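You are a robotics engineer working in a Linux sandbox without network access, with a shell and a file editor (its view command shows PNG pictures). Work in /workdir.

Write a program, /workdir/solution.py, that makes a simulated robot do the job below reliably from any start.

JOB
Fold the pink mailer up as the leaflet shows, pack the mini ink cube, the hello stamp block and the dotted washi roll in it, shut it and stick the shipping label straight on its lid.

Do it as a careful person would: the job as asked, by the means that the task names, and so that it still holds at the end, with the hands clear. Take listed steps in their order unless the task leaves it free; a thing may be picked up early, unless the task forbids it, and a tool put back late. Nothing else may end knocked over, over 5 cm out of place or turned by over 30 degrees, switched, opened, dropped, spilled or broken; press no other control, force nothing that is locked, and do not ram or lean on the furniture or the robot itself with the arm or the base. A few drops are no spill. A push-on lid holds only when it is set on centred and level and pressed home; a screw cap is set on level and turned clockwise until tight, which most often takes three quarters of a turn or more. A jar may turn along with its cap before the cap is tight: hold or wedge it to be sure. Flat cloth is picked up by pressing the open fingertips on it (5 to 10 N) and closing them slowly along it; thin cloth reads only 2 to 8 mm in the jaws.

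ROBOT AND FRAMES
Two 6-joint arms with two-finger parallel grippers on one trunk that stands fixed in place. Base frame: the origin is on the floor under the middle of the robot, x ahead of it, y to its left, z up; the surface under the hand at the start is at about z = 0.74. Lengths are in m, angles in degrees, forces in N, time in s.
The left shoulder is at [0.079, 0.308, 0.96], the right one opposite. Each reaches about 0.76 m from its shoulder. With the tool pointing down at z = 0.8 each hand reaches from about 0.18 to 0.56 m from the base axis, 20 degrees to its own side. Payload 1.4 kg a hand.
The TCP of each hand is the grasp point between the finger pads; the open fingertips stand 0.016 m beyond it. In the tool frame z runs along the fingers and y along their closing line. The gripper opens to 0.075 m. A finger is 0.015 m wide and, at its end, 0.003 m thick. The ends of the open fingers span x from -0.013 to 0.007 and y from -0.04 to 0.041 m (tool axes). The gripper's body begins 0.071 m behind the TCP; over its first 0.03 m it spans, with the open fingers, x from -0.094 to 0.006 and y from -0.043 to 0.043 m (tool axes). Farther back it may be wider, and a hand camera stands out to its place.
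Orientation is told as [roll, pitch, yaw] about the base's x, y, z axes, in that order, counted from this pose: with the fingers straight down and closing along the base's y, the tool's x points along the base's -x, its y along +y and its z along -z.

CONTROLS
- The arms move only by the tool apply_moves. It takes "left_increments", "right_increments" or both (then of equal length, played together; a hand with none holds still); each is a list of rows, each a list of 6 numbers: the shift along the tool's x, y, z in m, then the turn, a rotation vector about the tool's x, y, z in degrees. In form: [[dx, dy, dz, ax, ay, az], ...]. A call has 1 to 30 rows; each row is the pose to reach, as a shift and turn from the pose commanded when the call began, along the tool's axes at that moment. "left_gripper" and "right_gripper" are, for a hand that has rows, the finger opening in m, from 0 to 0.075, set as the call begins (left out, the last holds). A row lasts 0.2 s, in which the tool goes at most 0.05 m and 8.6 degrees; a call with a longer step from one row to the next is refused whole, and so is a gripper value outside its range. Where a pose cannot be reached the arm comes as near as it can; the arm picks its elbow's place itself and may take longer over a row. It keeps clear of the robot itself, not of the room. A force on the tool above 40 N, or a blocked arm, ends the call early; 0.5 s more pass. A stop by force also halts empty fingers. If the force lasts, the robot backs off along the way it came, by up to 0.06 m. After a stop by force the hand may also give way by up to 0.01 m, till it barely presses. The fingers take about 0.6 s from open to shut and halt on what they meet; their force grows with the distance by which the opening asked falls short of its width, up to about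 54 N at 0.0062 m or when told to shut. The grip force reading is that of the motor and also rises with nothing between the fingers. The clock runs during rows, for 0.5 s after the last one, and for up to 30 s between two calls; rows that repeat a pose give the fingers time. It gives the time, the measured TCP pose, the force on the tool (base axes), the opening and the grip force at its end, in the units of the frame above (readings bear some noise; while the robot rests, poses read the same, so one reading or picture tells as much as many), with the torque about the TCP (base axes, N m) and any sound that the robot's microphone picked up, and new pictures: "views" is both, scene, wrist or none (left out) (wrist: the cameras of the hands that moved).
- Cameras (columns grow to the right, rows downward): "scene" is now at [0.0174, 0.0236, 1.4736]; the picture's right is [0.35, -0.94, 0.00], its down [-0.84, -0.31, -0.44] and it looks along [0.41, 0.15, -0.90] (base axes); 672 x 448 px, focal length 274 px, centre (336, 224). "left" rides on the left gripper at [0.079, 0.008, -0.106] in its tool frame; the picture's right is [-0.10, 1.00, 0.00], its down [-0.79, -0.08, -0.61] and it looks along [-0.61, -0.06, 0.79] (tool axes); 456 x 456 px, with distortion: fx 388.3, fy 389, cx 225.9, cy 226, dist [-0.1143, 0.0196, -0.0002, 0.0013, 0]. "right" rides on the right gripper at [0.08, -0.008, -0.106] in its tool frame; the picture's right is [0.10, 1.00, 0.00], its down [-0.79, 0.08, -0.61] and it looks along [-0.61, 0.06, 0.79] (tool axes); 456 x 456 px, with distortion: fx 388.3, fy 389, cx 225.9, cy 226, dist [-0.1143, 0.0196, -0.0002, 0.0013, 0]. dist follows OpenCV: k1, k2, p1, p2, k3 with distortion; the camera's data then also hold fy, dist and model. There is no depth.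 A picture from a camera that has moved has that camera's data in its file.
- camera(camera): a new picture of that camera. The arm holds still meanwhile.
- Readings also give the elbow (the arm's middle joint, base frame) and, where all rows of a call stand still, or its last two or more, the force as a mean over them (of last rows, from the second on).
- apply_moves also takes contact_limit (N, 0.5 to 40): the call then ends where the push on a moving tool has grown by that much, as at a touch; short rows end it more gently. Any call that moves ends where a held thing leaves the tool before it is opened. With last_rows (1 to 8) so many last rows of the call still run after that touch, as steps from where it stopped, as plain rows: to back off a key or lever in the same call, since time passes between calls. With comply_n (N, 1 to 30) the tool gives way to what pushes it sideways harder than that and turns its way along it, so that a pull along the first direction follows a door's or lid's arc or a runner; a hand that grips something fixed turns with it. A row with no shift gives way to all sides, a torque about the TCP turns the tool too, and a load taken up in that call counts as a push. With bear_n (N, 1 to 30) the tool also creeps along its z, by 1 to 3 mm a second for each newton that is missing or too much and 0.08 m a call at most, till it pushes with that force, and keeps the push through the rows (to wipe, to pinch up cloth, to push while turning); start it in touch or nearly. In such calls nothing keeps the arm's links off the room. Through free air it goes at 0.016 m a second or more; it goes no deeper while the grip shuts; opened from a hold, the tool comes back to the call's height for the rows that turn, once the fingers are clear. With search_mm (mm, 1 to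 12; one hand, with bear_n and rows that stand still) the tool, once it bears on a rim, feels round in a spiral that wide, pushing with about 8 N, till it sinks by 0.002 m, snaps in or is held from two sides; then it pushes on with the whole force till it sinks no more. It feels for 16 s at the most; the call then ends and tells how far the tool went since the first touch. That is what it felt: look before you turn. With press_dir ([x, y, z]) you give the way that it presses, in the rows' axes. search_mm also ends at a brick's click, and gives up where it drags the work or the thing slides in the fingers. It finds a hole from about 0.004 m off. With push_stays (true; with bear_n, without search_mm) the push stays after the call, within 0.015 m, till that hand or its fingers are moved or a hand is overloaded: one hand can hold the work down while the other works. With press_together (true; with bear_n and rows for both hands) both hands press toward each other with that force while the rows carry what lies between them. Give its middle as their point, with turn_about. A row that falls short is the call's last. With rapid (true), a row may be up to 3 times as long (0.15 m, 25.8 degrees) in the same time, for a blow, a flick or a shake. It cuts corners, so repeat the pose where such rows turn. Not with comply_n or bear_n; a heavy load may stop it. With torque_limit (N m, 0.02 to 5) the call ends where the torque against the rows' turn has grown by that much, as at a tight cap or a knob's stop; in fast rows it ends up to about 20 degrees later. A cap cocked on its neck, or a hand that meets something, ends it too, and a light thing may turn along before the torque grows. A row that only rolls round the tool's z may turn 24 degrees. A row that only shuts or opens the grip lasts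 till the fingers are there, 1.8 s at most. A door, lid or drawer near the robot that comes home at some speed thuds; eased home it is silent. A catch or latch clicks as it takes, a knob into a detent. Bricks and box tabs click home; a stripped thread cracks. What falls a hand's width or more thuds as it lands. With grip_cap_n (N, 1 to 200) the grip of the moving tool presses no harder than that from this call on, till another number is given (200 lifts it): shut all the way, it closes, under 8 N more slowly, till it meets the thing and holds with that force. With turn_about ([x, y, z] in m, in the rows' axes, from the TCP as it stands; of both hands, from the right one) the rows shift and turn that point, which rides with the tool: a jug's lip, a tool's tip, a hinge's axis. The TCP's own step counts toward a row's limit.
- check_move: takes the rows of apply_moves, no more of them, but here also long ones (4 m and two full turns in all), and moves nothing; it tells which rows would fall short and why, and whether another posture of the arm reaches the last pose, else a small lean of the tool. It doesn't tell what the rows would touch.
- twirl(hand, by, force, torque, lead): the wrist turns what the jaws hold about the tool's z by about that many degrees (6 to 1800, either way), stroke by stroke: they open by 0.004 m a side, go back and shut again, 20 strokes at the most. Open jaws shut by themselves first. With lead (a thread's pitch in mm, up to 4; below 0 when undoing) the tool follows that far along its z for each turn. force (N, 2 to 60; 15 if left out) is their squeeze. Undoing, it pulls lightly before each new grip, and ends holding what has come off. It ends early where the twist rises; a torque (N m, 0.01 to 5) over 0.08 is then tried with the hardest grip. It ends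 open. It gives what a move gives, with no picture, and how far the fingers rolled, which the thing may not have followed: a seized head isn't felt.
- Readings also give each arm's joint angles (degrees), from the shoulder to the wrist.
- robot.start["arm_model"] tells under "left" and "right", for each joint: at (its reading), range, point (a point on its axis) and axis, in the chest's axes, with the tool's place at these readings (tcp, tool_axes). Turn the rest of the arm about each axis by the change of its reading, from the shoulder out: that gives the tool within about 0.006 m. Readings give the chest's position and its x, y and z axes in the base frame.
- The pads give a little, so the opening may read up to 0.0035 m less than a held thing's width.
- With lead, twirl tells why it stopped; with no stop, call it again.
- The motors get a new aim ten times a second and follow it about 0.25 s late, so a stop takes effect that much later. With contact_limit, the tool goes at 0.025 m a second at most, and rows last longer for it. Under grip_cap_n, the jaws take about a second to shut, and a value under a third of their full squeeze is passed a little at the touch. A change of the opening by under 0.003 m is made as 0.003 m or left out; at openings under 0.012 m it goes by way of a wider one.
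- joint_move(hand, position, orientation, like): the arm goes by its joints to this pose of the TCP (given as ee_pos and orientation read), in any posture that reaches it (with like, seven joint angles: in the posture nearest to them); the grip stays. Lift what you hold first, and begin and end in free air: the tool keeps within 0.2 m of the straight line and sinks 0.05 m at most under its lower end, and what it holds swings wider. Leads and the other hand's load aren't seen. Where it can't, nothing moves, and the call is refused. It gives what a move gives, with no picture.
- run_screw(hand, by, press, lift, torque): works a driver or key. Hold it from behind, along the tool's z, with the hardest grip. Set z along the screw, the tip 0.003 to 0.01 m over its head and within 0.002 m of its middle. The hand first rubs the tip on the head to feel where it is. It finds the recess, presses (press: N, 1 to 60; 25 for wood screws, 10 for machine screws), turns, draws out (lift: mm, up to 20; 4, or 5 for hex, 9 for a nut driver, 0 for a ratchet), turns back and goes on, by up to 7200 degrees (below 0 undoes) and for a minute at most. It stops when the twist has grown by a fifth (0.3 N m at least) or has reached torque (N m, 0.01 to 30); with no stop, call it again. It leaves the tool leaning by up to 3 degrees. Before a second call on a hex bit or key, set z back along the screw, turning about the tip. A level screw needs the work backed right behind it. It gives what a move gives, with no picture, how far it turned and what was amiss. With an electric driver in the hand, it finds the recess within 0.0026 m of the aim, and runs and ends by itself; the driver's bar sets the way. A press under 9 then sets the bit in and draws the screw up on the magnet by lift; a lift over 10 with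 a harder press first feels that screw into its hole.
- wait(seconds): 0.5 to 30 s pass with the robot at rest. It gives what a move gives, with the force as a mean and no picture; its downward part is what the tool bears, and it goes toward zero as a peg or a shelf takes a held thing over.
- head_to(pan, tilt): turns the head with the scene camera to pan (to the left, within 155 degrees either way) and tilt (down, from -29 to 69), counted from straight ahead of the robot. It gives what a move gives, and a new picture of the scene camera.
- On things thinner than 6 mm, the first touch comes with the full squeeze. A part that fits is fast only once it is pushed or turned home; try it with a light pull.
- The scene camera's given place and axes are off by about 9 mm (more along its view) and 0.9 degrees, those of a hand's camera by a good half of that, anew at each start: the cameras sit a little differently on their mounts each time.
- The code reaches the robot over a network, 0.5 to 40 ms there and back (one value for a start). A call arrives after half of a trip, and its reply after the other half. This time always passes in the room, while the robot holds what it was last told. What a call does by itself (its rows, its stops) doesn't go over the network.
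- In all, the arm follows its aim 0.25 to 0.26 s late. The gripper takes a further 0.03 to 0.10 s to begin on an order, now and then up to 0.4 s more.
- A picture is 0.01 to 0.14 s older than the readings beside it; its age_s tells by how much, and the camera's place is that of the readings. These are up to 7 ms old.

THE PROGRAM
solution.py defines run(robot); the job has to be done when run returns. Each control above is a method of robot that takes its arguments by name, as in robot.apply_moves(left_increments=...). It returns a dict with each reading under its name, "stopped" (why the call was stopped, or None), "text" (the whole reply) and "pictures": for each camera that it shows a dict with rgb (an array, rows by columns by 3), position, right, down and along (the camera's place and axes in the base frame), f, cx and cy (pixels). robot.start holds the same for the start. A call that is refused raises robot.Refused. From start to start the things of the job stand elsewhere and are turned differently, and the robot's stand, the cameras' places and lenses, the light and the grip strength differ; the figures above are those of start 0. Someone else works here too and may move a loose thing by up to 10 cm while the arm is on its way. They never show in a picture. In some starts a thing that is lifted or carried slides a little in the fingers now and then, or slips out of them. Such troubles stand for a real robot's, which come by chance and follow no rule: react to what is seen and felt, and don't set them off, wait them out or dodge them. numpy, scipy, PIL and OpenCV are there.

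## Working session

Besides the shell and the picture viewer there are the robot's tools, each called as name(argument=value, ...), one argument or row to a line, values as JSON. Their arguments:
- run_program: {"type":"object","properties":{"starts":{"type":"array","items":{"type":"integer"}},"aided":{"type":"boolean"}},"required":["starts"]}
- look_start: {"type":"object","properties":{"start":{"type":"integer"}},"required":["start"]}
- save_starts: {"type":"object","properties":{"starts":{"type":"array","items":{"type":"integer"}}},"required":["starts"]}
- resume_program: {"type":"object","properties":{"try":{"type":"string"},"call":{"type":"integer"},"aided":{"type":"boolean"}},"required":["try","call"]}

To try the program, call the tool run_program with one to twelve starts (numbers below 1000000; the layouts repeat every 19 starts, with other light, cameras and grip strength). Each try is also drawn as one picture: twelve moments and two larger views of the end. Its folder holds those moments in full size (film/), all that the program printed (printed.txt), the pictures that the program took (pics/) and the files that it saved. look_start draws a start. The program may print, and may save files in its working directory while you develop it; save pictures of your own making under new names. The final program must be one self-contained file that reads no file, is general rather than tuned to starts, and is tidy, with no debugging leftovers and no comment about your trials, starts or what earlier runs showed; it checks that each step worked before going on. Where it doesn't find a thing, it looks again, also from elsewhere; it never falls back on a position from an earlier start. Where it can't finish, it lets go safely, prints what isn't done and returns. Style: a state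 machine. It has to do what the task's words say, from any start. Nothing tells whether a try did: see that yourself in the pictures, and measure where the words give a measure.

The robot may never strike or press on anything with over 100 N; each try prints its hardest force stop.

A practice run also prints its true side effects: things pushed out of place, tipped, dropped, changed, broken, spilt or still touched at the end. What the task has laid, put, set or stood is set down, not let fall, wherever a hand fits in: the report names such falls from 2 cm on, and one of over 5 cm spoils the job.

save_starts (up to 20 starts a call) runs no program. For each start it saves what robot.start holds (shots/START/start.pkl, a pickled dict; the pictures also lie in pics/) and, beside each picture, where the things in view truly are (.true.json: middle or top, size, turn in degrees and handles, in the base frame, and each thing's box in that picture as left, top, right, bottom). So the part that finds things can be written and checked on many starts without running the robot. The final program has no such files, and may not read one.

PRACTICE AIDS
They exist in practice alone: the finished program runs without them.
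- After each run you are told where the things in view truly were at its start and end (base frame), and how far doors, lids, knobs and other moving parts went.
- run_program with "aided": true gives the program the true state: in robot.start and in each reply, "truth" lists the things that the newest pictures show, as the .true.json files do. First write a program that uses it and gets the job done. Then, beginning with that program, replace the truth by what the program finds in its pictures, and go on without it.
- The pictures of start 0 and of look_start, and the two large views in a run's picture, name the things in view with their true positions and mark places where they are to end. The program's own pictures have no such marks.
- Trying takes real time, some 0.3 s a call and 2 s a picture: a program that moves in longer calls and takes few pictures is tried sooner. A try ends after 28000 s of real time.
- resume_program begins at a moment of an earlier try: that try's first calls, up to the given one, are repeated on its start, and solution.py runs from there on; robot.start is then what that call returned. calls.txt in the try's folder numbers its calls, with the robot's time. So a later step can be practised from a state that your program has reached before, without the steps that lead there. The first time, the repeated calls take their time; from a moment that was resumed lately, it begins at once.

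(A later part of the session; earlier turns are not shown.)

run_program(
  starts=[19067,19086,19105,19124,19143,19162,19181,19200],
)

```text
start 19067: the program ran to its end; ended at 40 s after 19 calls; force stops 0; side effects: none; picture: runs/138_start19067/film.png
truly, at the start (base frame, m): pink mailer middle [0.254, -0.219, 0.75], turned -132.0 degrees; mini ink cube middle [0.367, 0.056, 0.758], turned -145.0 degrees; pink mailer inside top [0.257, -0.221, 0.752], turned -132.0 degrees; hello stamp block middle [0.507, -0.019, 0.758], turned 69.0 degrees; dotted washi roll middle [0.536, -0.205, 0.757], turned -79.0 degrees; shipping label middle [0.038, -0.501, 0.824], turned -135.0 degrees; pink mailer right lid wing middle [0.309, -0.39, 0.75], turned to 0.0 degrees (shut 90.0, open 0.0); pink mailer left front ear middle [0.265, -0.091, 0.75], turned to -0.0 degrees (shut 90.0, open 0.0); mailer leaflet middle [0.481, -0.501, 0.873], turned -135.0 degrees; pink mailer lid middle [0.37, -0.321, 0.75], turned to -0.0 degrees (shut 90.0, open 0.0); pink mailer right back ear middle [0.243, -0.346, 0.75], turned to 0.0 degrees (shut 90.0, open 0.0); pink mailer tuck flap middle [0.424, -0.37, 0.75], turned to -0.0 degrees (shut 90.0, open 0.0); pink mailer left wall top middle [0.347, -0.114, 0.75], turned to -0.0 degrees (shut 90.0, open 0.0); pink mailer left inner wall middle [0.366, -0.093, 0.75], turned to -0.0 degrees (shut 90.0, open 0.0); pink mailer left outer wall middle [0.327, -0.136, 0.75], turned to 0.0 degrees (shut 90.0, open 0.0); pink mailer back wall middle [0.313, -0.271, 0.75], turned to -0.0 degrees (shut 90.0, open 0.0)
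truly, at the end (base frame, m): pink mailer middle [0.254, -0.219, 0.75], turned -132.0 degrees; mini ink cube middle [0.367, 0.056, 0.758], turned -145.0 degrees; pink mailer inside top [0.257, -0.221, 0.752], turned -132.0 degrees; hello stamp block middle [0.507, -0.019, 0.758], turned 69.0 degrees; dotted washi roll middle [0.536, -0.205, 0.757], turned -79.0 degrees; shipping label middle [0.038, -0.501, 0.824], turned -135.0 degrees; label feeder middle [0.07, -0.534, 0.786], turned -135.0 degrees; pink mailer right outer wall middle [0.181, -0.301, 0.75], turned to 0.0 degrees (shut 90.0, open 0.0); pink mailer right back ear middle [0.243, -0.346, 0.75], turned to 0.0 degrees (shut 90.0, open 0.0); pink mailer right lid wing middle [0.309, -0.39, 0.75], turned to 0.0 degrees (shut 90.0, open 0.0); green project mat middle [0.251, -0.269, 0.744], turned -135.0 degrees; pink mailer back wall middle [0.313, -0.271, 0.75], turned to -0.0 degrees (shut 90.0, open 0.0); pink mailer front wall middle [0.196, -0.167, 0.75], turned to 0.0 degrees (shut 90.0, open 0.0); pink mailer left front ear middle [0.265, -0.091, 0.75], turned to -0.0 degrees (shut 90.0, open 0.0); pink mailer lid middle [0.37, -0.321, 0.75], turned to -0.0 degrees (shut 90.0, open 0.0); pink mailer left inner wall middle [0.366, -0.093, 0.75], turned to -0.0 degrees (shut 90.0, open 0.0)
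truly, parts that move: pink mailer right lid wing turns from 90 (shut) to 0 (open) degrees: 0 at the start, 0 to 0 on the way, 0 at the end; pink mailer left front ear turns from 90 (shut) to 0 (open) degrees: -0 at the start, -0 to -0 on the way, -0 at the end; pink mailer lid turns from 90 (shut) to 0 (open) degrees: -0 at the start, -0 to -0 on the way, -0 at the end; pink mailer right back ear turns from 90 (shut) to 0 (open) degrees: 0 at the start, 0 to 0 on the way, 0 at the end; pink mailer tuck flap turns from 90 (shut) to 0 (open) degrees: -0 at the start, -0 to -0 on the way, -0 at the end; pink mailer left wall top turns from 90 (shut) to 0 (open) degrees: -0 at the start, -0 to -0 on the way, -0 at the end; pink mailer left inner wall turns from 90 (shut) to 0 (open) degrees: -0 at the start, -0 to -0 on the way, -0 at the end; pink mailer left outer wall turns from 90 (shut) to 0 (open) degrees: 0 at the start, 0 to 0 on the way, 0 at the end

start 19086: the program ran to its end; ended at 34 s after 17 calls; force stops 0; side effects: none; picture: runs/138_start19086/film.png
truly, at the start (base frame, m): pink mailer middle [0.254, -0.219, 0.75], turned -132.0 degrees; mini ink cube middle [0.367, 0.056, 0.758], turned -145.0 degrees; pink mailer inside top [0.257, -0.221, 0.752], turned -132.0 degrees; hello stamp block middle [0.507, -0.019, 0.758], turned 69.0 degrees; dotted washi roll middle [0.536, -0.205, 0.757], turned -79.0 degrees; shipping label middle [0.038, -0.501, 0.824], turned -135.0 degrees; pink mailer back wall middle [0.313, -0.271, 0.75], turned to -0.0 degrees (shut 90.0, open 0.0); pink mailer left front ear middle [0.265, -0.091, 0.75], turned to -0.0 degrees (shut 90.0, open 0.0); green project mat middle [0.251, -0.269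, 0.744], turned -135.0 degrees; pink mailer right back ear middle [0.243, -0.346, 0.75], turned to 0.0 degrees (shut 90.0, open 0.0); pink mailer right outer wall middle [0.181, -0.301, 0.75], turned to 0.0 degrees (shut 90.0, open 0.0); pink mailer left wall top middle [0.347, -0.114, 0.75], turned to -0.0 degrees (shut 90.0, open 0.0); pink mailer lid middle [0.37, -0.321, 0.75], turned to -0.0 degrees (shut 90.0, open 0.0); pink mailer left outer wall middle [0.327, -0.136, 0.75], turned to 0.0 degrees (shut 90.0, open 0.0); pink mailer left inner wall middle [0.366, -0.093, 0.75], turned to -0.0 degrees (shut 90.0, open 0.0); pink mailer right lid wing middle [0.309, -0.39, 0.75], turned to 0.0 degrees (shut 90.0, open 0.0)
truly, at the end (base frame, m): pink mailer middle [0.254, -0.219, 0.75], turned -132.0 degrees; mini ink cube middle [0.367, 0.056, 0.758], turned -145.0 degrees; pink mailer inside top [0.257, -0.221, 0.752], turned -132.0 degrees; hello stamp block middle [0.507, -0.019, 0.758], turned 69.0 degrees; dotted washi roll middle [0.536, -0.205, 0.757], turned -79.0 degrees; shipping label middle [0.038, -0.501, 0.824], turned -135.0 degrees; label feeder middle [0.07, -0.534, 0.786], turned -135.0 degrees; wrapped notelet pack middle [0.191, -0.842, 0.755], turned -142.0 degrees; pink mailer right back ear middle [0.243, -0.346, 0.75], turned to 0.0 degrees (shut 90.0, open 0.0); pink mailer right lid wing middle [0.309, -0.39, 0.75], turned to 0.0 degrees (shut 90.0, open 0.0); pink mailer right outer wall middle [0.181, -0.301, 0.75], turned to 0.0 degrees (shut 90.0, open 0.0); mailer leaflet middle [0.481, -0.501, 0.873], turned -135.0 degrees; green project mat middle [0.251, -0.269, 0.744], turned -135.0 degrees; pink mailer left front ear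 middle [0.265, -0.091, 0.75], turned to -0.0 degrees (shut 90.0, open 0.0); pink mailer left inner wall middle [0.366, -0.093, 0.75], turned to -0.0 degrees (shut 90.0, open 0.0); pink mailer lid middle [0.37, -0.321, 0.75], turned to -0.0 degrees (shut 90.0, open 0.0)
truly, parts that move: pink mailer back wall turns from 90 (shut) to 0 (open) degrees: -0 at the start, -0 to -0 on the way, -0 at the end; pink mailer left front ear turns from 90 (shut) to 0 (open) degrees: -0 at the start, -0 to -0 on the way, -0 at the end; pink mailer right back ear turns from 90 (shut) to 0 (open) degrees: 0 at the start, 0 to 0 on the way, 0 at the end; pink mailer right outer wall turns from 90 (shut) to 0 (open) degrees: 0 at the start, 0 to 0 on the way, 0 at the end; pink mailer left wall top turns from 90 (shut) to 0 (open) degrees: -0 at the start, -0 to -0 on the way, -0 at the end; pink mailer lid turns from 90 (shut) to 0 (open) degrees: -0 at the start, -0 to -0 on the way, -0 at the end; pink mailer left outer wall turns from 90 (shut) to 0 (open) degrees: 0 at the start, 0 to 0 on the way, 0 at the end; pink mailer left inner wall turns from 90 (shut) to 0 (open) degrees: -0 at the start, -0 to -0 on the way, -0 at the end

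start 19105: the program ran to its end; ended at 33 s after 17 calls; force stops 0; side effects: none; picture: runs/138_start19105/film.png
truly, at the start (base frame, m): pink mailer middle [0.254, -0.219, 0.75], turned -132.0 degrees; mini ink cube middle [0.367, 0.056, 0.758], turned -145.0 degrees; pink mailer inside top [0.257, -0.221, 0.752], turned -132.0 degrees; hello stamp block middle [0.507, -0.019, 0.758], turned 69.0 degrees; dotted washi roll middle [0.536, -0.205, 0.757], turned -79.0 degrees; shipping label middle [0.038, -0.501, 0.824], turned -135.0 degrees; pink mailer left front ear middle [0.265, -0.091, 0.75], turned to -0.0 degrees (shut 90.0, open 0.0); pink mailer left inner wall middle [0.366, -0.092, 0.75], turned to -0.0 degrees (shut 90.0, open 0.0); pink mailer left wall top middle [0.347, -0.114, 0.75], turned to -0.0 degrees (shut 90.0, open 0.0); pink mailer left outer wall middle [0.327, -0.136, 0.75], turned to 0.0 degrees (shut 90.0, open 0.0); pink mailer right back ear middle [0.243, -0.346, 0.75], turned to 0.0 degrees (shut 90.0, open 0.0); pink mailer back wall middle [0.313, -0.271, 0.75], turned to -0.0 degrees (shut 90.0, open 0.0); pink mailer right lid wing middle [0.31, -0.39, 0.75], turned to 0.0 degrees (shut 90.0, open 0.0); pink mailer lid middle [0.37, -0.321, 0.75], turned to -0.0 degrees (shut 90.0, open 0.0); green project mat middle [0.251, -0.269, 0.744], turned -135.0 degrees; pink mailer front wall middle [0.196, -0.167, 0.75], turned to 0.0 degrees (shut 90.0, open 0.0)
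truly, at the end (base frame, m): pink mailer middle [0.254, -0.219, 0.75], turned -132.0 degrees; mini ink cube middle [0.367, 0.056, 0.758], turned -145.0 degrees; pink mailer inside top [0.257, -0.221, 0.752], turned -132.0 degrees; hello stamp block middle [0.507, -0.019, 0.758], turned 69.0 degrees; dotted washi roll middle [0.536, -0.205, 0.757], turned -79.0 degrees; shipping label middle [0.038, -0.501, 0.824], turned -135.0 degrees; label feeder middle [0.07, -0.534, 0.786], turned -135.0 degrees; wrapped notelet pack middle [0.191, -0.842, 0.755], turned -142.0 degrees; pink mailer right back ear middle [0.243, -0.346, 0.75], turned to 0.0 degrees (shut 90.0, open 0.0); pink mailer right lid wing middle [0.31, -0.39, 0.75], turned to 0.0 degrees (shut 90.0, open 0.0); pink mailer right outer wall middle [0.181, -0.301, 0.75], turned to 0.0 degrees (shut 90.0, open 0.0); pink mailer left front ear middle [0.265, -0.091, 0.75], turned to -0.0 degrees (shut 90.0, open 0.0); pink mailer left inner wall middle [0.366, -0.092, 0.75], turned to -0.0 degrees (shut 90.0, open 0.0); green project mat middle [0.251, -0.269, 0.744], turned -135.0 degrees; mailer leaflet middle [0.482, -0.501, 0.873], turned -135.0 degrees; pink mailer left wall top middle [0.347, -0.114, 0.75], turned to -0.0 degrees (shut 90.0, open 0.0)
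truly, parts that move: pink mailer left front ear turns from 90 (shut) to 0 (open) degrees: -0 at the start, -0 to -0 on the way, -0 at the end; pink mailer left inner wall turns from 90 (shut) to 0 (open) degrees: -0 at the start, -0 to -0 on the way, -0 at the end; pink mailer left wall top turns from 90 (shut) to 0 (open) degrees: -0 at the start, -0 to -0 on the way, -0 at the end; pink mailer left outer wall turns from 90 (shut) to 0 (open) degrees: 0 at the start, 0 to 0 on the way, 0 at the end; pink mailer right back ear turns from 90 (shut) to 0 (open) degrees: 0 at the start, 0 to 0 on the way, 0 at the end; pink mailer back wall turns from 90 (shut) to 0 (open) degrees: -0 at the start, -0 to -0 on the way, -0 at the end; pink mailer right lid wing turns from 90 (shut) to 0 (open) degrees: 0 at the start, 0 to 0 on the way, 0 at the end; pink mailer lid turns from 90 (shut) to 0 (open) degrees: -0 at the start, -0 to -0 on the way, -0 at the end

start 19124: the program ran to its end; ended at 40 s after 19 calls; force stops 0; side effects: none; picture: runs/138_start19124/film.png
truly, at the start (base frame, m): pink mailer middle [0.254, -0.219, 0.75], turned -132.0 degrees; mini ink cube middle [0.367, 0.056, 0.758], turned -145.0 degrees; pink mailer inside top [0.257, -0.221, 0.752], turned -132.0 degrees; hello stamp block middle [0.507, -0.019, 0.758], turned 69.0 degrees; dotted washi roll middle [0.536, -0.205, 0.757], turned -79.0 degrees; shipping label middle [0.038, -0.501, 0.824], turned -135.0 degrees; pink mailer left front ear middle [0.265, -0.091, 0.75], turned to -0.0 degrees (shut 90.0, open 0.0); pink mailer left wall top middle [0.347, -0.114, 0.75], turned to -0.0 degrees (shut 90.0, open 0.0); pink mailer left inner wall middle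 [0.366, -0.092, 0.75], turned to -0.0 degrees (shut 90.0, open 0.0); pink mailer left outer wall middle [0.327, -0.136, 0.75], turned to 0.0 degrees (shut 90.0, open 0.0); pink mailer front wall middle [0.196, -0.167, 0.75], turned to 0.0 degrees (shut 90.0, open 0.0); pink mailer right lid wing middle [0.31, -0.39, 0.75], turned to 0.0 degrees (shut 90.0, open 0.0); mailer leaflet middle [0.482, -0.501, 0.873], turned -135.0 degrees; pink mailer right back ear middle [0.243, -0.346, 0.75], turned to 0.0 degrees (shut 90.0, open 0.0); pink mailer left back ear middle [0.379, -0.193, 0.75], turned to 0.0 degrees (shut 90.0, open 0.0); pink mailer lid middle [0.37, -0.321, 0.75], turned to -0.0 degrees (shut 90.0, open 0.0)
truly, at the end (base frame, m): pink mailer middle [0.254, -0.219, 0.75], turned -132.0 degrees; mini ink cube middle [0.367, 0.056, 0.758], turned -145.0 degrees; pink mailer inside top [0.257, -0.221, 0.752], turned -132.0 degrees; hello stamp block middle [0.507, -0.019, 0.758], turned 69.0 degrees; dotted washi roll middle [0.536, -0.205, 0.757], turned -79.0 degrees; shipping label middle [0.038, -0.501, 0.824], turned -135.0 degrees; label feeder middle [0.07, -0.534, 0.786], turned -135.0 degrees; pink mailer right outer wall middle [0.181, -0.301, 0.75], turned to 0.0 degrees (shut 90.0, open 0.0); pink mailer right back ear middle [0.243, -0.346, 0.75], turned to 0.0 degrees (shut 90.0, open 0.0); pink mailer right lid wing middle [0.31, -0.39, 0.75], turned to 0.0 degrees (shut 90.0, open 0.0); green project mat middle [0.251, -0.269, 0.744], turned -135.0 degrees; pink mailer front wall middle [0.196, -0.167, 0.75], turned to 0.0 degrees (shut 90.0, open 0.0); pink mailer back wall middle [0.313, -0.271, 0.75], turned to -0.0 degrees (shut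 90.0, open 0.0); pink mailer lid middle [0.37, -0.321, 0.75], turned to -0.0 degrees (shut 90.0, open 0.0); pink mailer left front ear middle [0.265, -0.091, 0.75], turned to -0.0 degrees (shut 90.0, open 0.0); pink mailer left inner wall middle [0.366, -0.092, 0.75], turned to -0.0 degrees (shut 90.0, open 0.0)
truly, parts that move: pink mailer left front ear turns from 90 (shut) to 0 (open) degrees: -0 at the start, -0 to -0 on the way, -0 at the end; pink mailer left wall top turns from 90 (shut) to 0 (open) degrees: -0 at the start, -0 to -0 on the way, -0 at the end; pink mailer left inner wall turns from 90 (shut) to 0 (open) degrees: -0 at the start, -0 to -0 on the way, -0 at the end; pink mailer left outer wall turns from 90 (shut) to 0 (open) degrees: 0 at the start, 0 to 0 on the way, 0 at the end; pink mailer front wall turns from 90 (shut) to 0 (open) degrees: 0 at the start, 0 to 0 on the way, 0 at the end; pink mailer right lid wing turns from 90 (shut) to 0 (open) degrees: 0 at the start, 0 to 0 on the way, 0 at the end; pink mailer right back ear turns from 90 (shut) to 0 (open) degrees: 0 at the start, 0 to 0 on the way, 0 at the end; pink mailer left back ear turns from 90 (shut) to 0 (open) degrees: 0 at the start, 0 to 0 on the way, 0 at the end

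start 19143: the program ran to its end; ended at 39 s after 19 calls; force stops 0; side effects: none; picture: runs/138_start19143/film.png
truly, at the start (base frame, m): pink mailer middle [0.254, -0.219, 0.75], turned -132.0 degrees; mini ink cube middle [0.367, 0.056, 0.758], turned -145.0 degrees; pink mailer inside top [0.257, -0.221, 0.752], turned -132.0 degrees; hello stamp block middle [0.507, -0.019, 0.758], turned 69.0 degrees; dotted washi roll middle [0.536, -0.205, 0.757], turned -79.0 degrees; shipping label middle [0.038, -0.501, 0.824], turned -135.0 degrees; pink mailer right back ear middle [0.243, -0.346, 0.75], turned to 0.0 degrees (shut 90.0, open 0.0); pink mailer right lid wing middle [0.309, -0.39, 0.75], turned to 0.0 degrees (shut 90.0, open 0.0); pink mailer left front ear middle [0.265, -0.091, 0.75], turned to -0.0 degrees (shut 90.0, open 0.0); pink mailer right outer wall middle [0.181, -0.301, 0.75], turned to 0.0 degrees (shut 90.0, open 0.0); pink mailer right wall top middle [0.161, -0.323, 0.75], turned to -0.0 degrees (shut 90.0, open 0.0); green project mat middle [0.251, -0.269, 0.744], turned -135.0 degrees; pink mailer back wall middle [0.313, -0.271, 0.75], turned to -0.0 degrees (shut 90.0, open 0.0); pink mailer left inner wall middle [0.366, -0.093, 0.75], turned to -0.0 degrees (shut 90.0, open 0.0); pink mailer left wall top middle [0.347, -0.114, 0.75], turned to -0.0 degrees (shut 90.0, open 0.0); pink mailer lid middle [0.37, -0.321, 0.75], turned to -0.0 degrees (shut 90.0, open 0.0)
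truly, at the end (base frame, m): pink mailer middle [0.254, -0.219, 0.75], turned -132.0 degrees; mini ink cube middle [0.367, 0.056, 0.758], turned -145.0 degrees; pink mailer inside top [0.257, -0.221, 0.752], turned -132.0 degrees; hello stamp block middle [0.507, -0.019, 0.758], turned 69.0 degrees; dotted washi roll middle [0.536, -0.205, 0.757], turned -79.0 degrees; shipping label middle [0.038, -0.501, 0.824], turned -135.0 degrees; label feeder middle [0.07, -0.534, 0.786], turned -135.0 degrees; pink mailer right outer wall middle [0.181, -0.301, 0.75], turned to 0.0 degrees (shut 90.0, open 0.0); pink mailer right back ear middle [0.243, -0.346, 0.75], turned to 0.0 degrees (shut 90.0, open 0.0); pink mailer right lid wing middle [0.309, -0.39, 0.75], turned to 0.0 degrees (shut 90.0, open 0.0); green project mat middle [0.251, -0.269, 0.744], turned -135.0 degrees; pink mailer front wall middle [0.196, -0.167, 0.75], turned to 0.0 degrees (shut 90.0, open 0.0); pink mailer back wall middle [0.313, -0.271, 0.75], turned to -0.0 degrees (shut 90.0, open 0.0); pink mailer lid middle [0.37, -0.321, 0.75], turned to -0.0 degrees (shut 90.0, open 0.0); pink mailer left front ear middle [0.265, -0.091, 0.75], turned to -0.0 degrees (shut 90.0, open 0.0); pink mailer left inner wall middle [0.366, -0.093, 0.75], turned to -0.0 degrees (shut 90.0, open 0.0)
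truly, parts that move: pink mailer right back ear turns from 90 (shut) to 0 (open) degrees: 0 at the start, 0 to 0 on the way, 0 at the end; pink mailer right lid wing turns from 90 (shut) to 0 (open) degrees: 0 at the start, 0 to 0 on the way, 0 at the end; pink mailer left front ear turns from 90 (shut) to 0 (open) degrees: -0 at the start, -0 to -0 on the way, -0 at the end; pink mailer right outer wall turns from 90 (shut) to 0 (open) degrees: 0 at the start, 0 to 0 on the way, 0 at the end; pink mailer right wall top turns from 90 (shut) to 0 (open) degrees: -0 at the start, -0 to -0 on the way, -0 at the end; pink mailer back wall turns from 90 (shut) to 0 (open) degrees: -0 at the start, -0 to -0 on the way, -0 at the end; pink mailer left inner wall turns from 90 (shut) to 0 (open) degrees: -0 at the start, -0 to -0 on the way, -0 at the end; pink mailer left wall top turns from 90 (shut) to 0 (open) degrees: -0 at the start, -0 to -0 on the way, -0 at the end

start 19162: the program ran to its end; ended at 32 s after 17 calls; force stops 0; side effects: none; picture: runs/138_start19162/film.png
truly, at the start (base frame, m): pink mailer middle [0.254, -0.219, 0.75], turned -132.0 degrees; mini ink cube middle [0.367, 0.056, 0.758], turned -145.0 degrees; pink mailer inside top [0.257, -0.221, 0.752], turned -132.0 degrees; hello stamp block middle [0.507, -0.019, 0.758], turned 69.0 degrees; dotted washi roll middle [0.536, -0.205, 0.757], turned -79.0 degrees; shipping label middle [0.038, -0.501, 0.824], turned -135.0 degrees; pink mailer back wall middle [0.313, -0.271, 0.75], turned to -0.0 degrees (shut 90.0, open 0.0); green project mat middle [0.251, -0.269, 0.744], turned -135.0 degrees; pink mailer right back ear middle [0.243, -0.346, 0.75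], turned to 0.0 degrees (shut 90.0, open 0.0); pink mailer right outer wall middle [0.181, -0.301, 0.75], turned to 0.0 degrees (shut 90.0, open 0.0); pink mailer left front ear middle [0.265, -0.091, 0.75], turned to -0.0 degrees (shut 90.0, open 0.0); pink mailer right lid wing middle [0.309, -0.39, 0.75], turned to 0.0 degrees (shut 90.0, open 0.0); pink mailer lid middle [0.37, -0.321, 0.75], turned to -0.0 degrees (shut 90.0, open 0.0); pink mailer left inner wall middle [0.366, -0.093, 0.75], turned to -0.0 degrees (shut 90.0, open 0.0); pink mailer left wall top middle [0.347, -0.114, 0.75], turned to -0.0 degrees (shut 90.0, open 0.0); pink mailer front wall middle [0.196, -0.167, 0.75], turned to 0.0 degrees (shut 90.0, open 0.0)
truly, at the end (base frame, m): pink mailer middle [0.254, -0.219, 0.75], turned -132.0 degrees; mini ink cube middle [0.367, 0.056, 0.758], turned -145.0 degrees; pink mailer inside top [0.257, -0.221, 0.752], turned -132.0 degrees; hello stamp block middle [0.507, -0.019, 0.758], turned 69.0 degrees; dotted washi roll middle [0.536, -0.205, 0.757], turned -79.0 degrees; shipping label middle [0.038, -0.501, 0.824], turned -135.0 degrees; label feeder middle [0.07, -0.534, 0.786], turned -135.0 degrees; wrapped notelet pack middle [0.191, -0.842, 0.755], turned -142.0 degrees; pink mailer right back ear middle [0.243, -0.346, 0.75], turned to 0.0 degrees (shut 90.0, open 0.0); pink mailer right lid wing middle [0.309, -0.39, 0.75], turned to 0.0 degrees (shut 90.0, open 0.0); pink mailer right outer wall middle [0.181, -0.301, 0.75], turned to 0.0 degrees (shut 90.0, open 0.0); pink mailer left front ear middle [0.265, -0.091, 0.75], turned to -0.0 degrees (shut 90.0, open 0.0); mailer leaflet middle [0.481, -0.501, 0.873], turned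 -135.0 degrees; pink mailer left inner wall middle [0.366, -0.093, 0.75], turned to -0.0 degrees (shut 90.0, open 0.0); green project mat middle [0.251, -0.269, 0.744], turned -135.0 degrees; pink mailer left wall top middle [0.347, -0.114, 0.75], turned to -0.0 degrees (shut 90.0, open 0.0)
truly, parts that move: pink mailer back wall turns from 90 (shut) to 0 (open) degrees: -0 at the start, -0 to -0 on the way, -0 at the end; pink mailer right back ear turns from 90 (shut) to 0 (open) degrees: 0 at the start, 0 to 0 on the way, 0 at the end; pink mailer right outer wall turns from 90 (shut) to 0 (open) degrees: 0 at the start, 0 to 0 on the way, 0 at the end; pink mailer left front ear turns from 90 (shut) to 0 (open) degrees: -0 at the start, -0 to -0 on the way, -0 at the end; pink mailer right lid wing turns from 90 (shut) to 0 (open) degrees: 0 at the start, 0 to 0 on the way, 0 at the end; pink mailer lid turns from 90 (shut) to 0 (open) degrees: -0 at the start, -0 to -0 on the way, -0 at the end; pink mailer left inner wall turns from 90 (shut) to 0 (open) degrees: -0 at the start, -0 to -0 on the way, -0 at the end; pink mailer left wall top turns from 90 (shut) to 0 (open) degrees: -0 at the start, -0 to -0 on the way, -0 at the end

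start 19181: the program ran to its end; ended at 33 s after 17 calls; force stops 0; side effects: none; picture: runs/138_start19181/film.png
truly, at the start (base frame, m): pink mailer middle [0.254, -0.219, 0.75], turned -132.0 degrees; mini ink cube middle [0.367, 0.056, 0.758], turned -145.0 degrees; pink mailer inside top [0.257, -0.221, 0.752], turned -132.0 degrees; hello stamp block middle [0.507, -0.019, 0.758], turned 69.0 degrees; dotted washi roll middle [0.536, -0.205, 0.757], turned -79.0 degrees; shipping label middle [0.038, -0.501, 0.824], turned -135.0 degrees; pink mailer right back ear middle [0.243, -0.346, 0.75], turned to 0.0 degrees (shut 90.0, open 0.0); pink mailer right lid wing middle [0.31, -0.39, 0.75], turned to 0.0 degrees (shut 90.0, open 0.0); pink mailer left front ear middle [0.265, -0.091, 0.75], turned to -0.0 degrees (shut 90.0, open 0.0); pink mailer right outer wall middle [0.181, -0.301, 0.75], turned to 0.0 degrees (shut 90.0, open 0.0); pink mailer back wall middle [0.313, -0.271, 0.75], turned to -0.0 degrees (shut 90.0, open 0.0); green project mat middle [0.251, -0.269, 0.744], turned -135.0 degrees; pink mailer lid middle [0.37, -0.321, 0.75], turned to -0.0 degrees (shut 90.0, open 0.0); pink mailer left inner wall middle [0.366, -0.092, 0.75], turned to -0.0 degrees (shut 90.0, open 0.0); pink mailer left wall top middle [0.347, -0.114, 0.75], turned to -0.0 degrees (shut 90.0, open 0.0); pink mailer left outer wall middle [0.327, -0.136, 0.75], turned to 0.0 degrees (shut 90.0, open 0.0)
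truly, at the end (base frame, m): pink mailer middle [0.254, -0.219, 0.75], turned -132.0 degrees; mini ink cube middle [0.367, 0.056, 0.758], turned -145.0 degrees; pink mailer inside top [0.257, -0.221, 0.752], turned -132.0 degrees; hello stamp block middle [0.507, -0.019, 0.758], turned 69.0 degrees; dotted washi roll middle [0.536, -0.205, 0.757], turned -79.0 degrees; shipping label middle [0.038, -0.501, 0.824], turned -135.0 degrees; label feeder middle [0.07, -0.534, 0.786], turned -135.0 degrees; wrapped notelet pack middle [0.191, -0.842, 0.755], turned -142.0 degrees; pink mailer right back ear middle [0.243, -0.346, 0.75], turned to 0.0 degrees (shut 90.0, open 0.0); pink mailer right lid wing middle [0.31, -0.39, 0.75], turned to 0.0 degrees (shut 90.0, open 0.0); pink mailer right outer wall middle [0.181, -0.301, 0.75], turned to 0.0 degrees (shut 90.0, open 0.0); mailer leaflet middle [0.482, -0.501, 0.873], turned -135.0 degrees; pink mailer left front ear middle [0.265, -0.091, 0.75], turned to -0.0 degrees (shut 90.0, open 0.0); green project mat middle [0.251, -0.269, 0.744], turned -135.0 degrees; pink mailer left inner wall middle [0.366, -0.092, 0.75], turned to -0.0 degrees (shut 90.0, open 0.0)
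truly, parts that move: pink mailer right back ear turns from 90 (shut) to 0 (open) degrees: 0 at the start, 0 to 0 on the way, 0 at the end; pink mailer right lid wing turns from 90 (shut) to 0 (open) degrees: 0 at the start, 0 to 0 on the way, 0 at the end; pink mailer left front ear turns from 90 (shut) to 0 (open) degrees: -0 at the start, -0 to -0 on the way, -0 at the end; pink mailer right outer wall turns from 90 (shut) to 0 (open) degrees: 0 at the start, 0 to 0 on the way, 0 at the end; pink mailer back wall turns from 90 (shut) to 0 (open) degrees: -0 at the start, -0 to -0 on the way, -0 at the end; pink mailer lid turns from 90 (shut) to 0 (open) degrees: -0 at the start, -0 to -0 on the way, -0 at the end; pink mailer left inner wall turns from 90 (shut) to 0 (open) degrees: -0 at the start, -0 to -0 on the way, -0 at the end; pink mailer left wall top turns from 90 (shut) to 0 (open) degrees: -0 at the start, -0 to -0 on the way, -0 at the end

start 19200: the program ran to its end; ended at 34 s after 17 calls; force stops 0; side effects: none; picture: runs/138_start19200/film.png
truly, at the start (base frame, m): pink mailer middle [0.254, -0.219, 0.75], turned -132.0 degrees; mini ink cube middle [0.367, 0.056, 0.758], turned -145.0 degrees; pink mailer inside top [0.257, -0.221, 0.752], turned -132.0 degrees; hello stamp block middle [0.507, -0.019, 0.758], turned 69.0 degrees; dotted washi roll middle [0.536, -0.205, 0.757], turned -79.0 degrees; shipping label middle [0.038, -0.501, 0.824], turned -135.0 degrees; pink mailer back wall middle [0.313, -0.271, 0.75], turned to -0.0 degrees (shut 90.0, open 0.0); pink mailer right back ear middle [0.243, -0.346, 0.75], turned to 0.0 degrees (shut 90.0, open 0.0); pink mailer left front ear middle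 [0.265, -0.091, 0.75], turned to -0.0 degrees (shut 90.0, open 0.0); green project mat middle [0.251, -0.269, 0.744], turned -135.0 degrees; pink mailer right outer wall middle [0.181, -0.301, 0.75], turned to 0.0 degrees (shut 90.0, open 0.0); pink mailer right lid wing middle [0.309, -0.39, 0.75], turned to 0.0 degrees (shut 90.0, open 0.0); pink mailer lid middle [0.37, -0.321, 0.75], turned to -0.0 degrees (shut 90.0, open 0.0); pink mailer left wall top middle [0.347, -0.114, 0.75], turned to -0.0 degrees (shut 90.0, open 0.0); pink mailer left inner wall middle [0.366, -0.093, 0.75], turned to -0.0 degrees (shut 90.0, open 0.0); pink mailer left outer wall middle [0.327, -0.136, 0.75], turned to 0.0 degrees (shut 90.0, open 0.0)
truly, at the end (base frame, m): pink mailer middle [0.254, -0.219, 0.75], turned -132.0 degrees; mini ink cube middle [0.367, 0.056, 0.758], turned -145.0 degrees; pink mailer inside top [0.257, -0.221, 0.752], turned -132.0 degrees; hello stamp block middle [0.507, -0.019, 0.758], turned 69.0 degrees; dotted washi roll middle [0.536, -0.205, 0.757], turned -79.0 degrees; shipping label middle [0.038, -0.501, 0.824], turned -135.0 degrees; label feeder middle [0.07, -0.534, 0.786], turned -135.0 degrees; wrapped notelet pack middle [0.191, -0.842, 0.755], turned -142.0 degrees; pink mailer right back ear middle [0.243, -0.346, 0.75], turned to 0.0 degrees (shut 90.0, open 0.0); pink mailer right lid wing middle [0.309, -0.39, 0.75], turned to 0.0 degrees (shut 90.0, open 0.0); pink mailer right outer wall middle [0.181, -0.301, 0.75], turned to 0.0 degrees (shut 90.0, open 0.0); mailer leaflet middle [0.481, -0.501, 0.873], turned -135.0 degrees; green project mat middle [0.251, -0.269, 0.744], turned -135.0 degrees; pink mailer lid middle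 [0.37, -0.321, 0.75], turned to -0.0 degrees (shut 90.0, open 0.0); pink mailer back wall middle [0.313, -0.271, 0.75], turned to -0.0 degrees (shut 90.0, open 0.0); pink mailer tuck flap middle [0.424, -0.37, 0.75], turned to -0.0 degrees (shut 90.0, open 0.0)
truly, parts that move: pink mailer back wall turns from 90 (shut) to 0 (open) degrees: -0 at the start, -0 to -0 on the way, -0 at the end; pink mailer right back ear turns from 90 (shut) to 0 (open) degrees: 0 at the start, 0 to 0 on the way, 0 at the end; pink mailer left front ear turns from 90 (shut) to 0 (open) degrees: -0 at the start, -0 to -0 on the way, -0 at the end; pink mailer right outer wall turns from 90 (shut) to 0 (open) degrees: 0 at the start, 0 to 0 on the way, 0 at the end; pink mailer right lid wing turns from 90 (shut) to 0 (open) degrees: 0 at the start, 0 to 0 on the way, 0 at the end; pink mailer lid turns from 90 (shut) to 0 (open) degrees: -0 at the start, -0 to -0 on the way, -0 at the end; pink mailer left wall top turns from 90 (shut) to 0 (open) degrees: -0 at the start, -0 to -0 on the way, -0 at the end; pink mailer left inner wall turns from 90 (shut) to 0 (open) degrees: -0 at the start, -0 to -0 on the way, -0 at the end
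```

```bash
cd /workdir && for d in runs/138_*; do echo $d $(cat $d/printed.txt | head -3) $(cat $d/calls.txt | awk '{print $2 substr($4,1,1)}' | tr '\n' ' '); done; cd dev; cat > f4.py <<'E'
from first import *
for d in sorted(glob.glob('/workdir/runs/138_*')):
    n,s=pickle.load(open(sorted(glob.glob(d+'/c0*.pkl'))[-1],'rb'))
    job=Job(Stub(pickle.load(open('/workdir/shots/10/start.pkl','rb')),d+'/pics/002_scene')); load_job(job,s); r=job.room
    est=plan_of(inverse(true_mat(10))@r.mat).round(); q=job.body.arms['left'].goal; r.mat=true_mat(10); r.furnish()
    builtins.print(d[-5:],est,Chain('left',q).pose[:3,3].round(),round(clearance('left',Chain('left',q),75,r.fixed)))
E
./py f4.py; ./py ends.py 135
```

```text
runs/138_start19067 1.5h 1.6c 3.9j 4.7j 6.4a 6.4c 9.8a 9.8c 13.4a 13.4c 18.8c 22.1a 23.3a 23.3c 28.8a 28.8c 35.5a 35.6c 40.1c
runs/138_start19086 1.6h 1.6c 4.1j 4.9j 6.8a 6.9c 10.3a 10.3c 14.2a 14.2c 19.5c 22.7a 23.9a 24.0c 29.4a 29.5c 33.7c
runs/138_start19105 1.4h 1.5c 3.8j 4.6j 6.3a 6.3c 9.8a 9.8c 13.3a 13.4c 18.7c 22.0a 23.2a 23.2c 28.6a 28.7c 33.2c
runs/138_start19124 1.4h 1.5c 3.7j 4.5j 6.4a 6.4c 9.8a 9.8c 13.4a 13.4c 18.6c 21.8a 23.0a 23.1c 28.6a 28.7c 35.5a 35.5c 40.0c
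runs/138_start19143 1.5h 1.6c 4.0j 4.7j 6.4a 6.5c 9.6a 9.7c 13.5a 13.5c 18.7c 21.9a 23.0a 23.1c 28.5a 28.5c 35.1a 35.2c 39.3c
runs/138_start19162 1.5h 1.5c 3.9j 4.6j 6.3a 6.3c 9.5a 9.5c 13.0a 13.1c 18.2c 21.4a 22.5a 22.5c 28.0a 28.0c 32.2c
runs/138_start19181 1.5h 1.5c 3.9j 4.7j 6.4a 6.4c 9.7a 9.8c 13.3a 13.4c 18.8c 22.1a 23.2a 23.3c 28.8a 28.8c 33.4c
runs/138_start19200 1.5h 1.5c 3.9j 4.6j 6.5a 6.5c 9.8a 9.9c 13.8a 13.8c 19.2c 22.6a 23.8a 23.8c 29.2a 29.2c 33.7c
19067 [ 28. -14.   0.] [271. 255. 198.] 30
19086 [-5.  4. -0.] [271. 285. 198.] 30
19105 [-8. -5. -1.] [271. 270. 198.] 30
19124 [-4.  4.  0.] [271. 270. 198.] 30
19143 [ 10. -11.  -1.] [271. 270. 198.] 30
19162 [-4. -6. -0.] [271. 270. 198.] 30
19181 [ 8. -1. -1.] [271. 285. 198.] 30
19200 [-9. 28. -0.] [271. 300. 198.] 25
```

View /workdir/tmp/m.png

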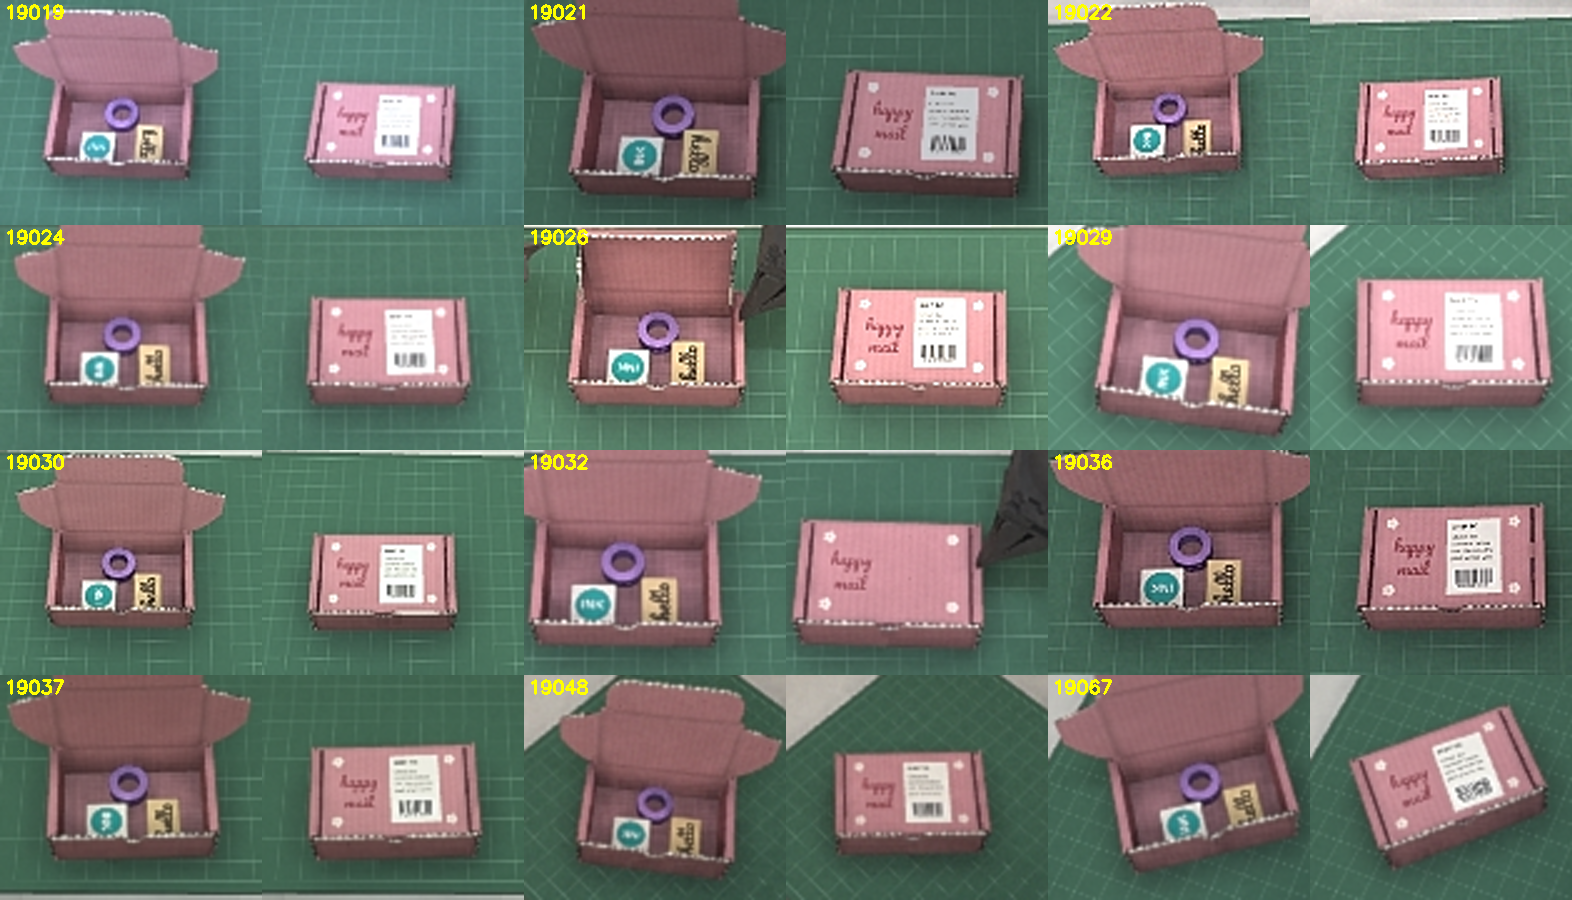

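```bash
cd /workdir && sed -n 90,140p dev/harness.py; for s in 211 237 240 9518; do grep "^== .*label" runs/129_start$s/log.txt | tr '\n' ' '; echo; done; ls dev
```

```text
        f=f.f_back
    return '/'.join(out[:2][::-1])
LAST={}
def st(job,tag='',hands=HANDS,every=False):
    b=job.body; B=inverse(job.tracker.box); T,A=truth_now(); m=T.get('pink mailer')
    now={abbr(c):f'{A[c]:.0f}' for c in CREASES if c in A}; now['']=tb(m)
    for k,n in THINGS.items():
        if n in T: now[k]='%.0f,%.0f,%.0f,%.0f'%(*to_world(T[n]['centre']),wrap(T[n]['yaw']))+(f' t{T[n]["tilt"]}' if T[n]['tilt'] else '')
    ch={k:v for k,v in now.items() if v and (every or LAST.get(k,'0')!=v) and v!='-0'}; LAST.update(now)
    log(re.sub(r'(?<=[\[ ]) +|\.(?=[ \]])','',f'[{G["spy"].n}] {tag} '+' '.join(f"{h[0]}{(B@b.pose(h))[:3,3].round()} e{B[:3,:3]@(b.pose(h)-b.goal(h))[:3,3]} F{(B[:3,:3]@b.force(h)).round()} g{b.gap(h):.1f}/{b.reply[h+'_grasp_force']:.0f}" for h in hands)+(' W%.0f/%.0f'%tuple(norm(np.array(b.reply[h+'_wrist_force'])) for h in HANDS))),' '.join(f'{k}:{v}' for k,v in ch.items()))
THINGS={'teal':'mini ink cube','tan':'hello stamp block','purple':'dotted washi roll','white':'shipping label'}
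_send=Body.send
def spy_send(self,commands,*a,**k):
    hands=list(commands)
    try: return _send(self,commands,*a,**k)
    finally:
        if 'spy' in G:
            st(G['job'],where(),hands)
            for h in hands: a_=self.arms[h]; pickle.dump((G['spy'].n,where(),h,plain(a_),read_joints(self.reply,h),self.reply[h+'_wrist_force']),open('moves.pkl','ab'))
Body.send=spy_send
_find=Thing.find
def spy_find(self,view,*a,**k):
    pre=dict(self.__dict__); ok=_find(self,view,*a,**k)
    if 'spy' in G:
        n=G['spy'].n; t=truth_now()[0].get(THINGS[self.tint]); pickle.dump(dict(view=plain(view),a=a,thing=self.tint,self=pre),open(f'f{n:04d}{self.tint}.pkl','wb'))
        log(f'[{n}] find {self.tint} {view.name[0]}',plan_of(self.pose) if ok else 'NOT FOUND',t and (to_world(t['centre']),t['yaw'],t['tilt']))
    return ok
Thing.find=spy_find
def ang(n): return truth_now()[1].get(n,np.nan)
def tb(m): return '' if not m else 'T%.0f,%.0f,%.0f'%(m['centre'][0]*1e3,m['centre'][1]*1e3,wrap(m['yaw']+90))+(' z%.0f t%s'%(m['centre'][2]*1e3-750,m['tilt']) if m['tilt'] or m['centre'][2]>.7505 else '')
def main(robot):
    job=restore(robot); bad=0
    while job.state and job.state not in UNTIL and bad<MAXFAIL:
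        checkpoint(job,f'{job.state} {job.worker.name} f{job.failures}'); job.step(); bad+=job.failures>0
    checkpoint(job,f'END {job.state}'); job.body.view('scene'); st(job,'end',[],True)
_print=print
def print(*a,**k):
    if 'spy' in G and not k: log('!!',*a)
    _print(*a,**k)
def run(robot):
    try: main(robot)
    except Exception as e: log('!!',traceback.format_exc()[-700:])
== 684 take_label left f0 t=996.2 == 701 lay_label right f0 t=1025.5 == 711 leave_label right f0 t=1032.3 == 722 press_label right f0 t=1046.4 
== 655 take_label left f0 t=950.9 == 672 lay_label right f0 t=980.1 == 687 leave_label right f0 t=990.4 == 698 press_label right f0 t=1004.7 
== 666 take_label left f0 t=964.1 == 683 lay_label right f0 t=993.1 == 698 leave_label right f0 t=1003.8 == 709 press_label right f0 t=1017.6 

at.py
base1.py
base2.py
berth.py
body.py
build.py
cam0.py
cases.py
cast.py
ck.py
clk.py
clk2.py
dry.py
e1.py
e2.py
e3.py
e3_full.py
e4.py
e5.py
e6.py
e7.py
e_back.py
e_ear.py
e_front.py
ed.py
ends.py
f2.py
f3.py
f4.py
fa.py
fb.py
fer.py
fev.py
ffp.py
first.py
fm.py
fm2.py
fm3.py
ft.py
full.py
geo.py
harness.py
kin.py
lab1.py
lab2.py
lab3.py
lab4.py
last
lay.py
lg
lib.py
lib0.py
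lib_old.py
lib_prev.py
mont.py
mv.py
near.py
off1.py
opt.py
opt2.py
plan.py
py
rf.py
rfall.py
ru.py
scan10.py
stress.py
strokes.py
tab.py
tips.py
top.py
tz.py
wall.py
x_grip.py
x_probe.py
x_pry.py
x_wing.py
```

```bash
cd /workdir && cat > solution.py <<'E'
def run(robot):
    try:
        r = robot.apply_moves(left_increments=[[0]*6], right_increments=[[0]*6], right_gripper=0.0, grip_cap_n=15)
        print(r["stopped"], r["right_finger_gap"], r["right_grasp_force"], r["text"][-300:])
        r = robot.apply_moves(right_increments=[[0]*6]*2, right_gripper=0.0, grip_cap_n=15)
        print(r["stopped"], r["right_finger_gap"], r["right_grasp_force"])
    except robot.Refused as e:
        print("REFUSED", e)
E
```

```text
(no output)
```

resume_program(
  try="135_start19032",
  call=687,
)

```text
start 19032: the program ran to its end; ended at 990 s after 2 calls; force stops 1, the hardest at 40 N; side effects: km label is still touched; picture: runs/139_start19032/film.png
truly, at the start (base frame, m): pink mailer middle [0.279, 0.04, 0.75], turned -86.0 degrees; mini ink cube middle [0.271, 0.296, 0.758], turned -9.0 degrees; pink mailer inside top [0.283, 0.04, 0.752], turned -86.0 degrees; hello stamp block middle [0.264, 0.374, 0.758], turned 89.0 degrees; dotted washi roll middle [0.369, 0.25, 0.757], turned 78.0 degrees; shipping label middle [0.337, -0.306, 0.824], turned -90.0 degrees; pink mailer right outer wall middle [0.288, -0.07, 0.75], turned to 0.0 degrees (shut 90.0, open 0.0); green project mat middle [0.322, 0.009, 0.744], turned -90.0 degrees; pink mailer front wall middle [0.202, 0.034, 0.75], turned to 0.0 degrees (shut 90.0, open 0.0); pink mailer right front ear middle [0.211, -0.068, 0.75], turned to -0.0 degrees (shut 90.0, open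 0.0); pink mailer right wall top middle [0.29, -0.099, 0.75], turned to -0.0 degrees (shut 90.0, open 0.0); pink mailer back wall middle [0.357, 0.046, 0.75], turned to -0.0 degrees (shut 90.0, open 0.0); pink mailer right back ear middle [0.363, -0.056, 0.75], turned to 0.0 degrees (shut 90.0, open 0.0); pink mailer right inner wall middle [0.292, -0.128, 0.75], turned to -0.0 degrees (shut 90.0, open 0.0); pink mailer left inner wall middle [0.266, 0.208, 0.75], turned to -0.0 degrees (shut 90.0, open 0.0); pink mailer left outer wall middle [0.27, 0.15, 0.75], turned to 0.0 degrees (shut 90.0, open 0.0)
truly, at the end (base frame, m): shipping label middle [0.341, -0.305, 0.834], turned -90.0 degrees; label feeder middle [0.383, -0.306, 0.786], turned -90.0 degrees; pink mailer left wall top middle [0.364, 0.099, 0.804], turned to 90.2 degrees (shut 90.0, open 0.0); pink mailer left outer wall middle [0.364, 0.103, 0.777], turned to 89.5 degrees (shut 90.0, open 0.0); pink mailer left inner wall middle [0.364, 0.095, 0.778], turned to 89.1 degrees (shut 90.0, open 0.0); pink mailer left lid wing middle [0.365, 0.09, 0.782], turned to 94.0 degrees (shut 90.0, open 0.0); pink mailer lid middle [0.363, 0.019, 0.801], turned to 91.5 degrees (shut 90.0, open 0.0); pink mailer right wall top middle [0.361, -0.061, 0.804], turned to 88.0 degrees (shut 90.0, open 0.0); pink mailer right outer wall middle [0.361, -0.064, 0.777], turned to 89.5 degrees (shut 90.0, open 0.0); pink mailer right inner wall middle [0.361, -0.057, 0.778], turned to 91.2 degrees (shut 90.0, open 0.0); pink mailer back wall middle [0.414, 0.018, 0.777], turned to 91.0 degrees (shut 90.0, open 0.0); pink mailer front wall middle [0.311, 0.02, 0.777], turned to 89.3 degrees (shut 90.0, open 0.0); green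 project mat middle [0.322, 0.01, 0.744], turned -90.0 degrees; blue satin reel middle [0.72, 0.319, 0.754], turned -90.0 degrees; yellow satin reel middle [0.695, 0.399, 0.754], turned -90.0 degrees; mailer leaflet middle [0.67, 0.003, 0.873], turned -92.0 degrees
truly, parts that move: pink mailer right outer wall turns from 90 (shut) to 0 (open) degrees: 0 at the start, 0 to 89.5 on the way, 89.5 at the end; pink mailer front wall turns from 90 (shut) to 0 (open) degrees: 0 at the start, 0 to 89.3 on the way, 89.3 at the end; pink mailer right front ear turns from 90 (shut) to 0 (open) degrees: -0 at the start, -0 to -0 on the way, -0 at the end; pink mailer right wall top turns from 90 (shut) to 0 (open) degrees: -0 at the start, -0 to 88 on the way, 88 at the end; pink mailer back wall turns from 90 (shut) to 0 (open) degrees: -0 at the start, -0 to 91 on the way, 91 at the end; pink mailer right back ear turns from 90 (shut) to 0 (open) degrees: 0 at the start, 0 to 0 on the way, 0 at the end; pink mailer right inner wall turns from 90 (shut) to 0 (open) degrees: -0 at the start, -0 to 91.2 on the way, 91.2 at the end; pink mailer left inner wall turns from 90 (shut) to 0 (open) degrees: -0 at the start, -0 to 89.1 on the way, 89.1 at the end
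None 0.0004 44.6 6]
left joints allow a turn about the tool's z of: [30.0, -220.0]
right joints allow a turn about the tool's z of: [190.0, -40.0]
chest position: [0.0002, -0.0001, 0.9601]
chest axes: [[1.0, 0.0, 0.0], [0.0, 1.0, 0.0], [0.0, 0.0, 1.0]]
head pan, tilt: [0.0, 63.9]
stops so far: 1, the hardest at 40 N
None 0.0004 45.4
```

```bash
cd /workdir && cat > dev/x_jolt.py <<'E'
_get=Spy.__getattr__
FAKES={'pinch':2,'lift':1}
def _faking(s,name):
    call=_get(s,name)
    def faked(**kw):
        job=G.get('job'); kind=None
        if name=='apply_moves' and job and job.state=='peel_label':
            if kw.get('grip_cap_n') and FAKES['pinch']: kind='pinch'
            elif len(kw.get('right_increments',[]))>10 and FAKES['lift']: kind='lift'; kw['right_increments']=kw['right_increments'][:4]
        o=call(**kw)
        if kind:
            FAKES[kind]-=1
            for h in HANDS: o=_get(s,'joint_move')(hand=h,position=o[h+'_ee_pos'],orientation=o[h+'_orientation'],like=o[h+'_joint angles'])
            o=dict(o,stopped='stopped in row 1 (right hand): the force on the tool passed its limit (injected)')
        return o
    return faked
Spy.__getattr__=_faking
E
dev/py dev/build.py dev from=129.237:655 exp=dev/x_jolt.py
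```

```text
(no output)
```

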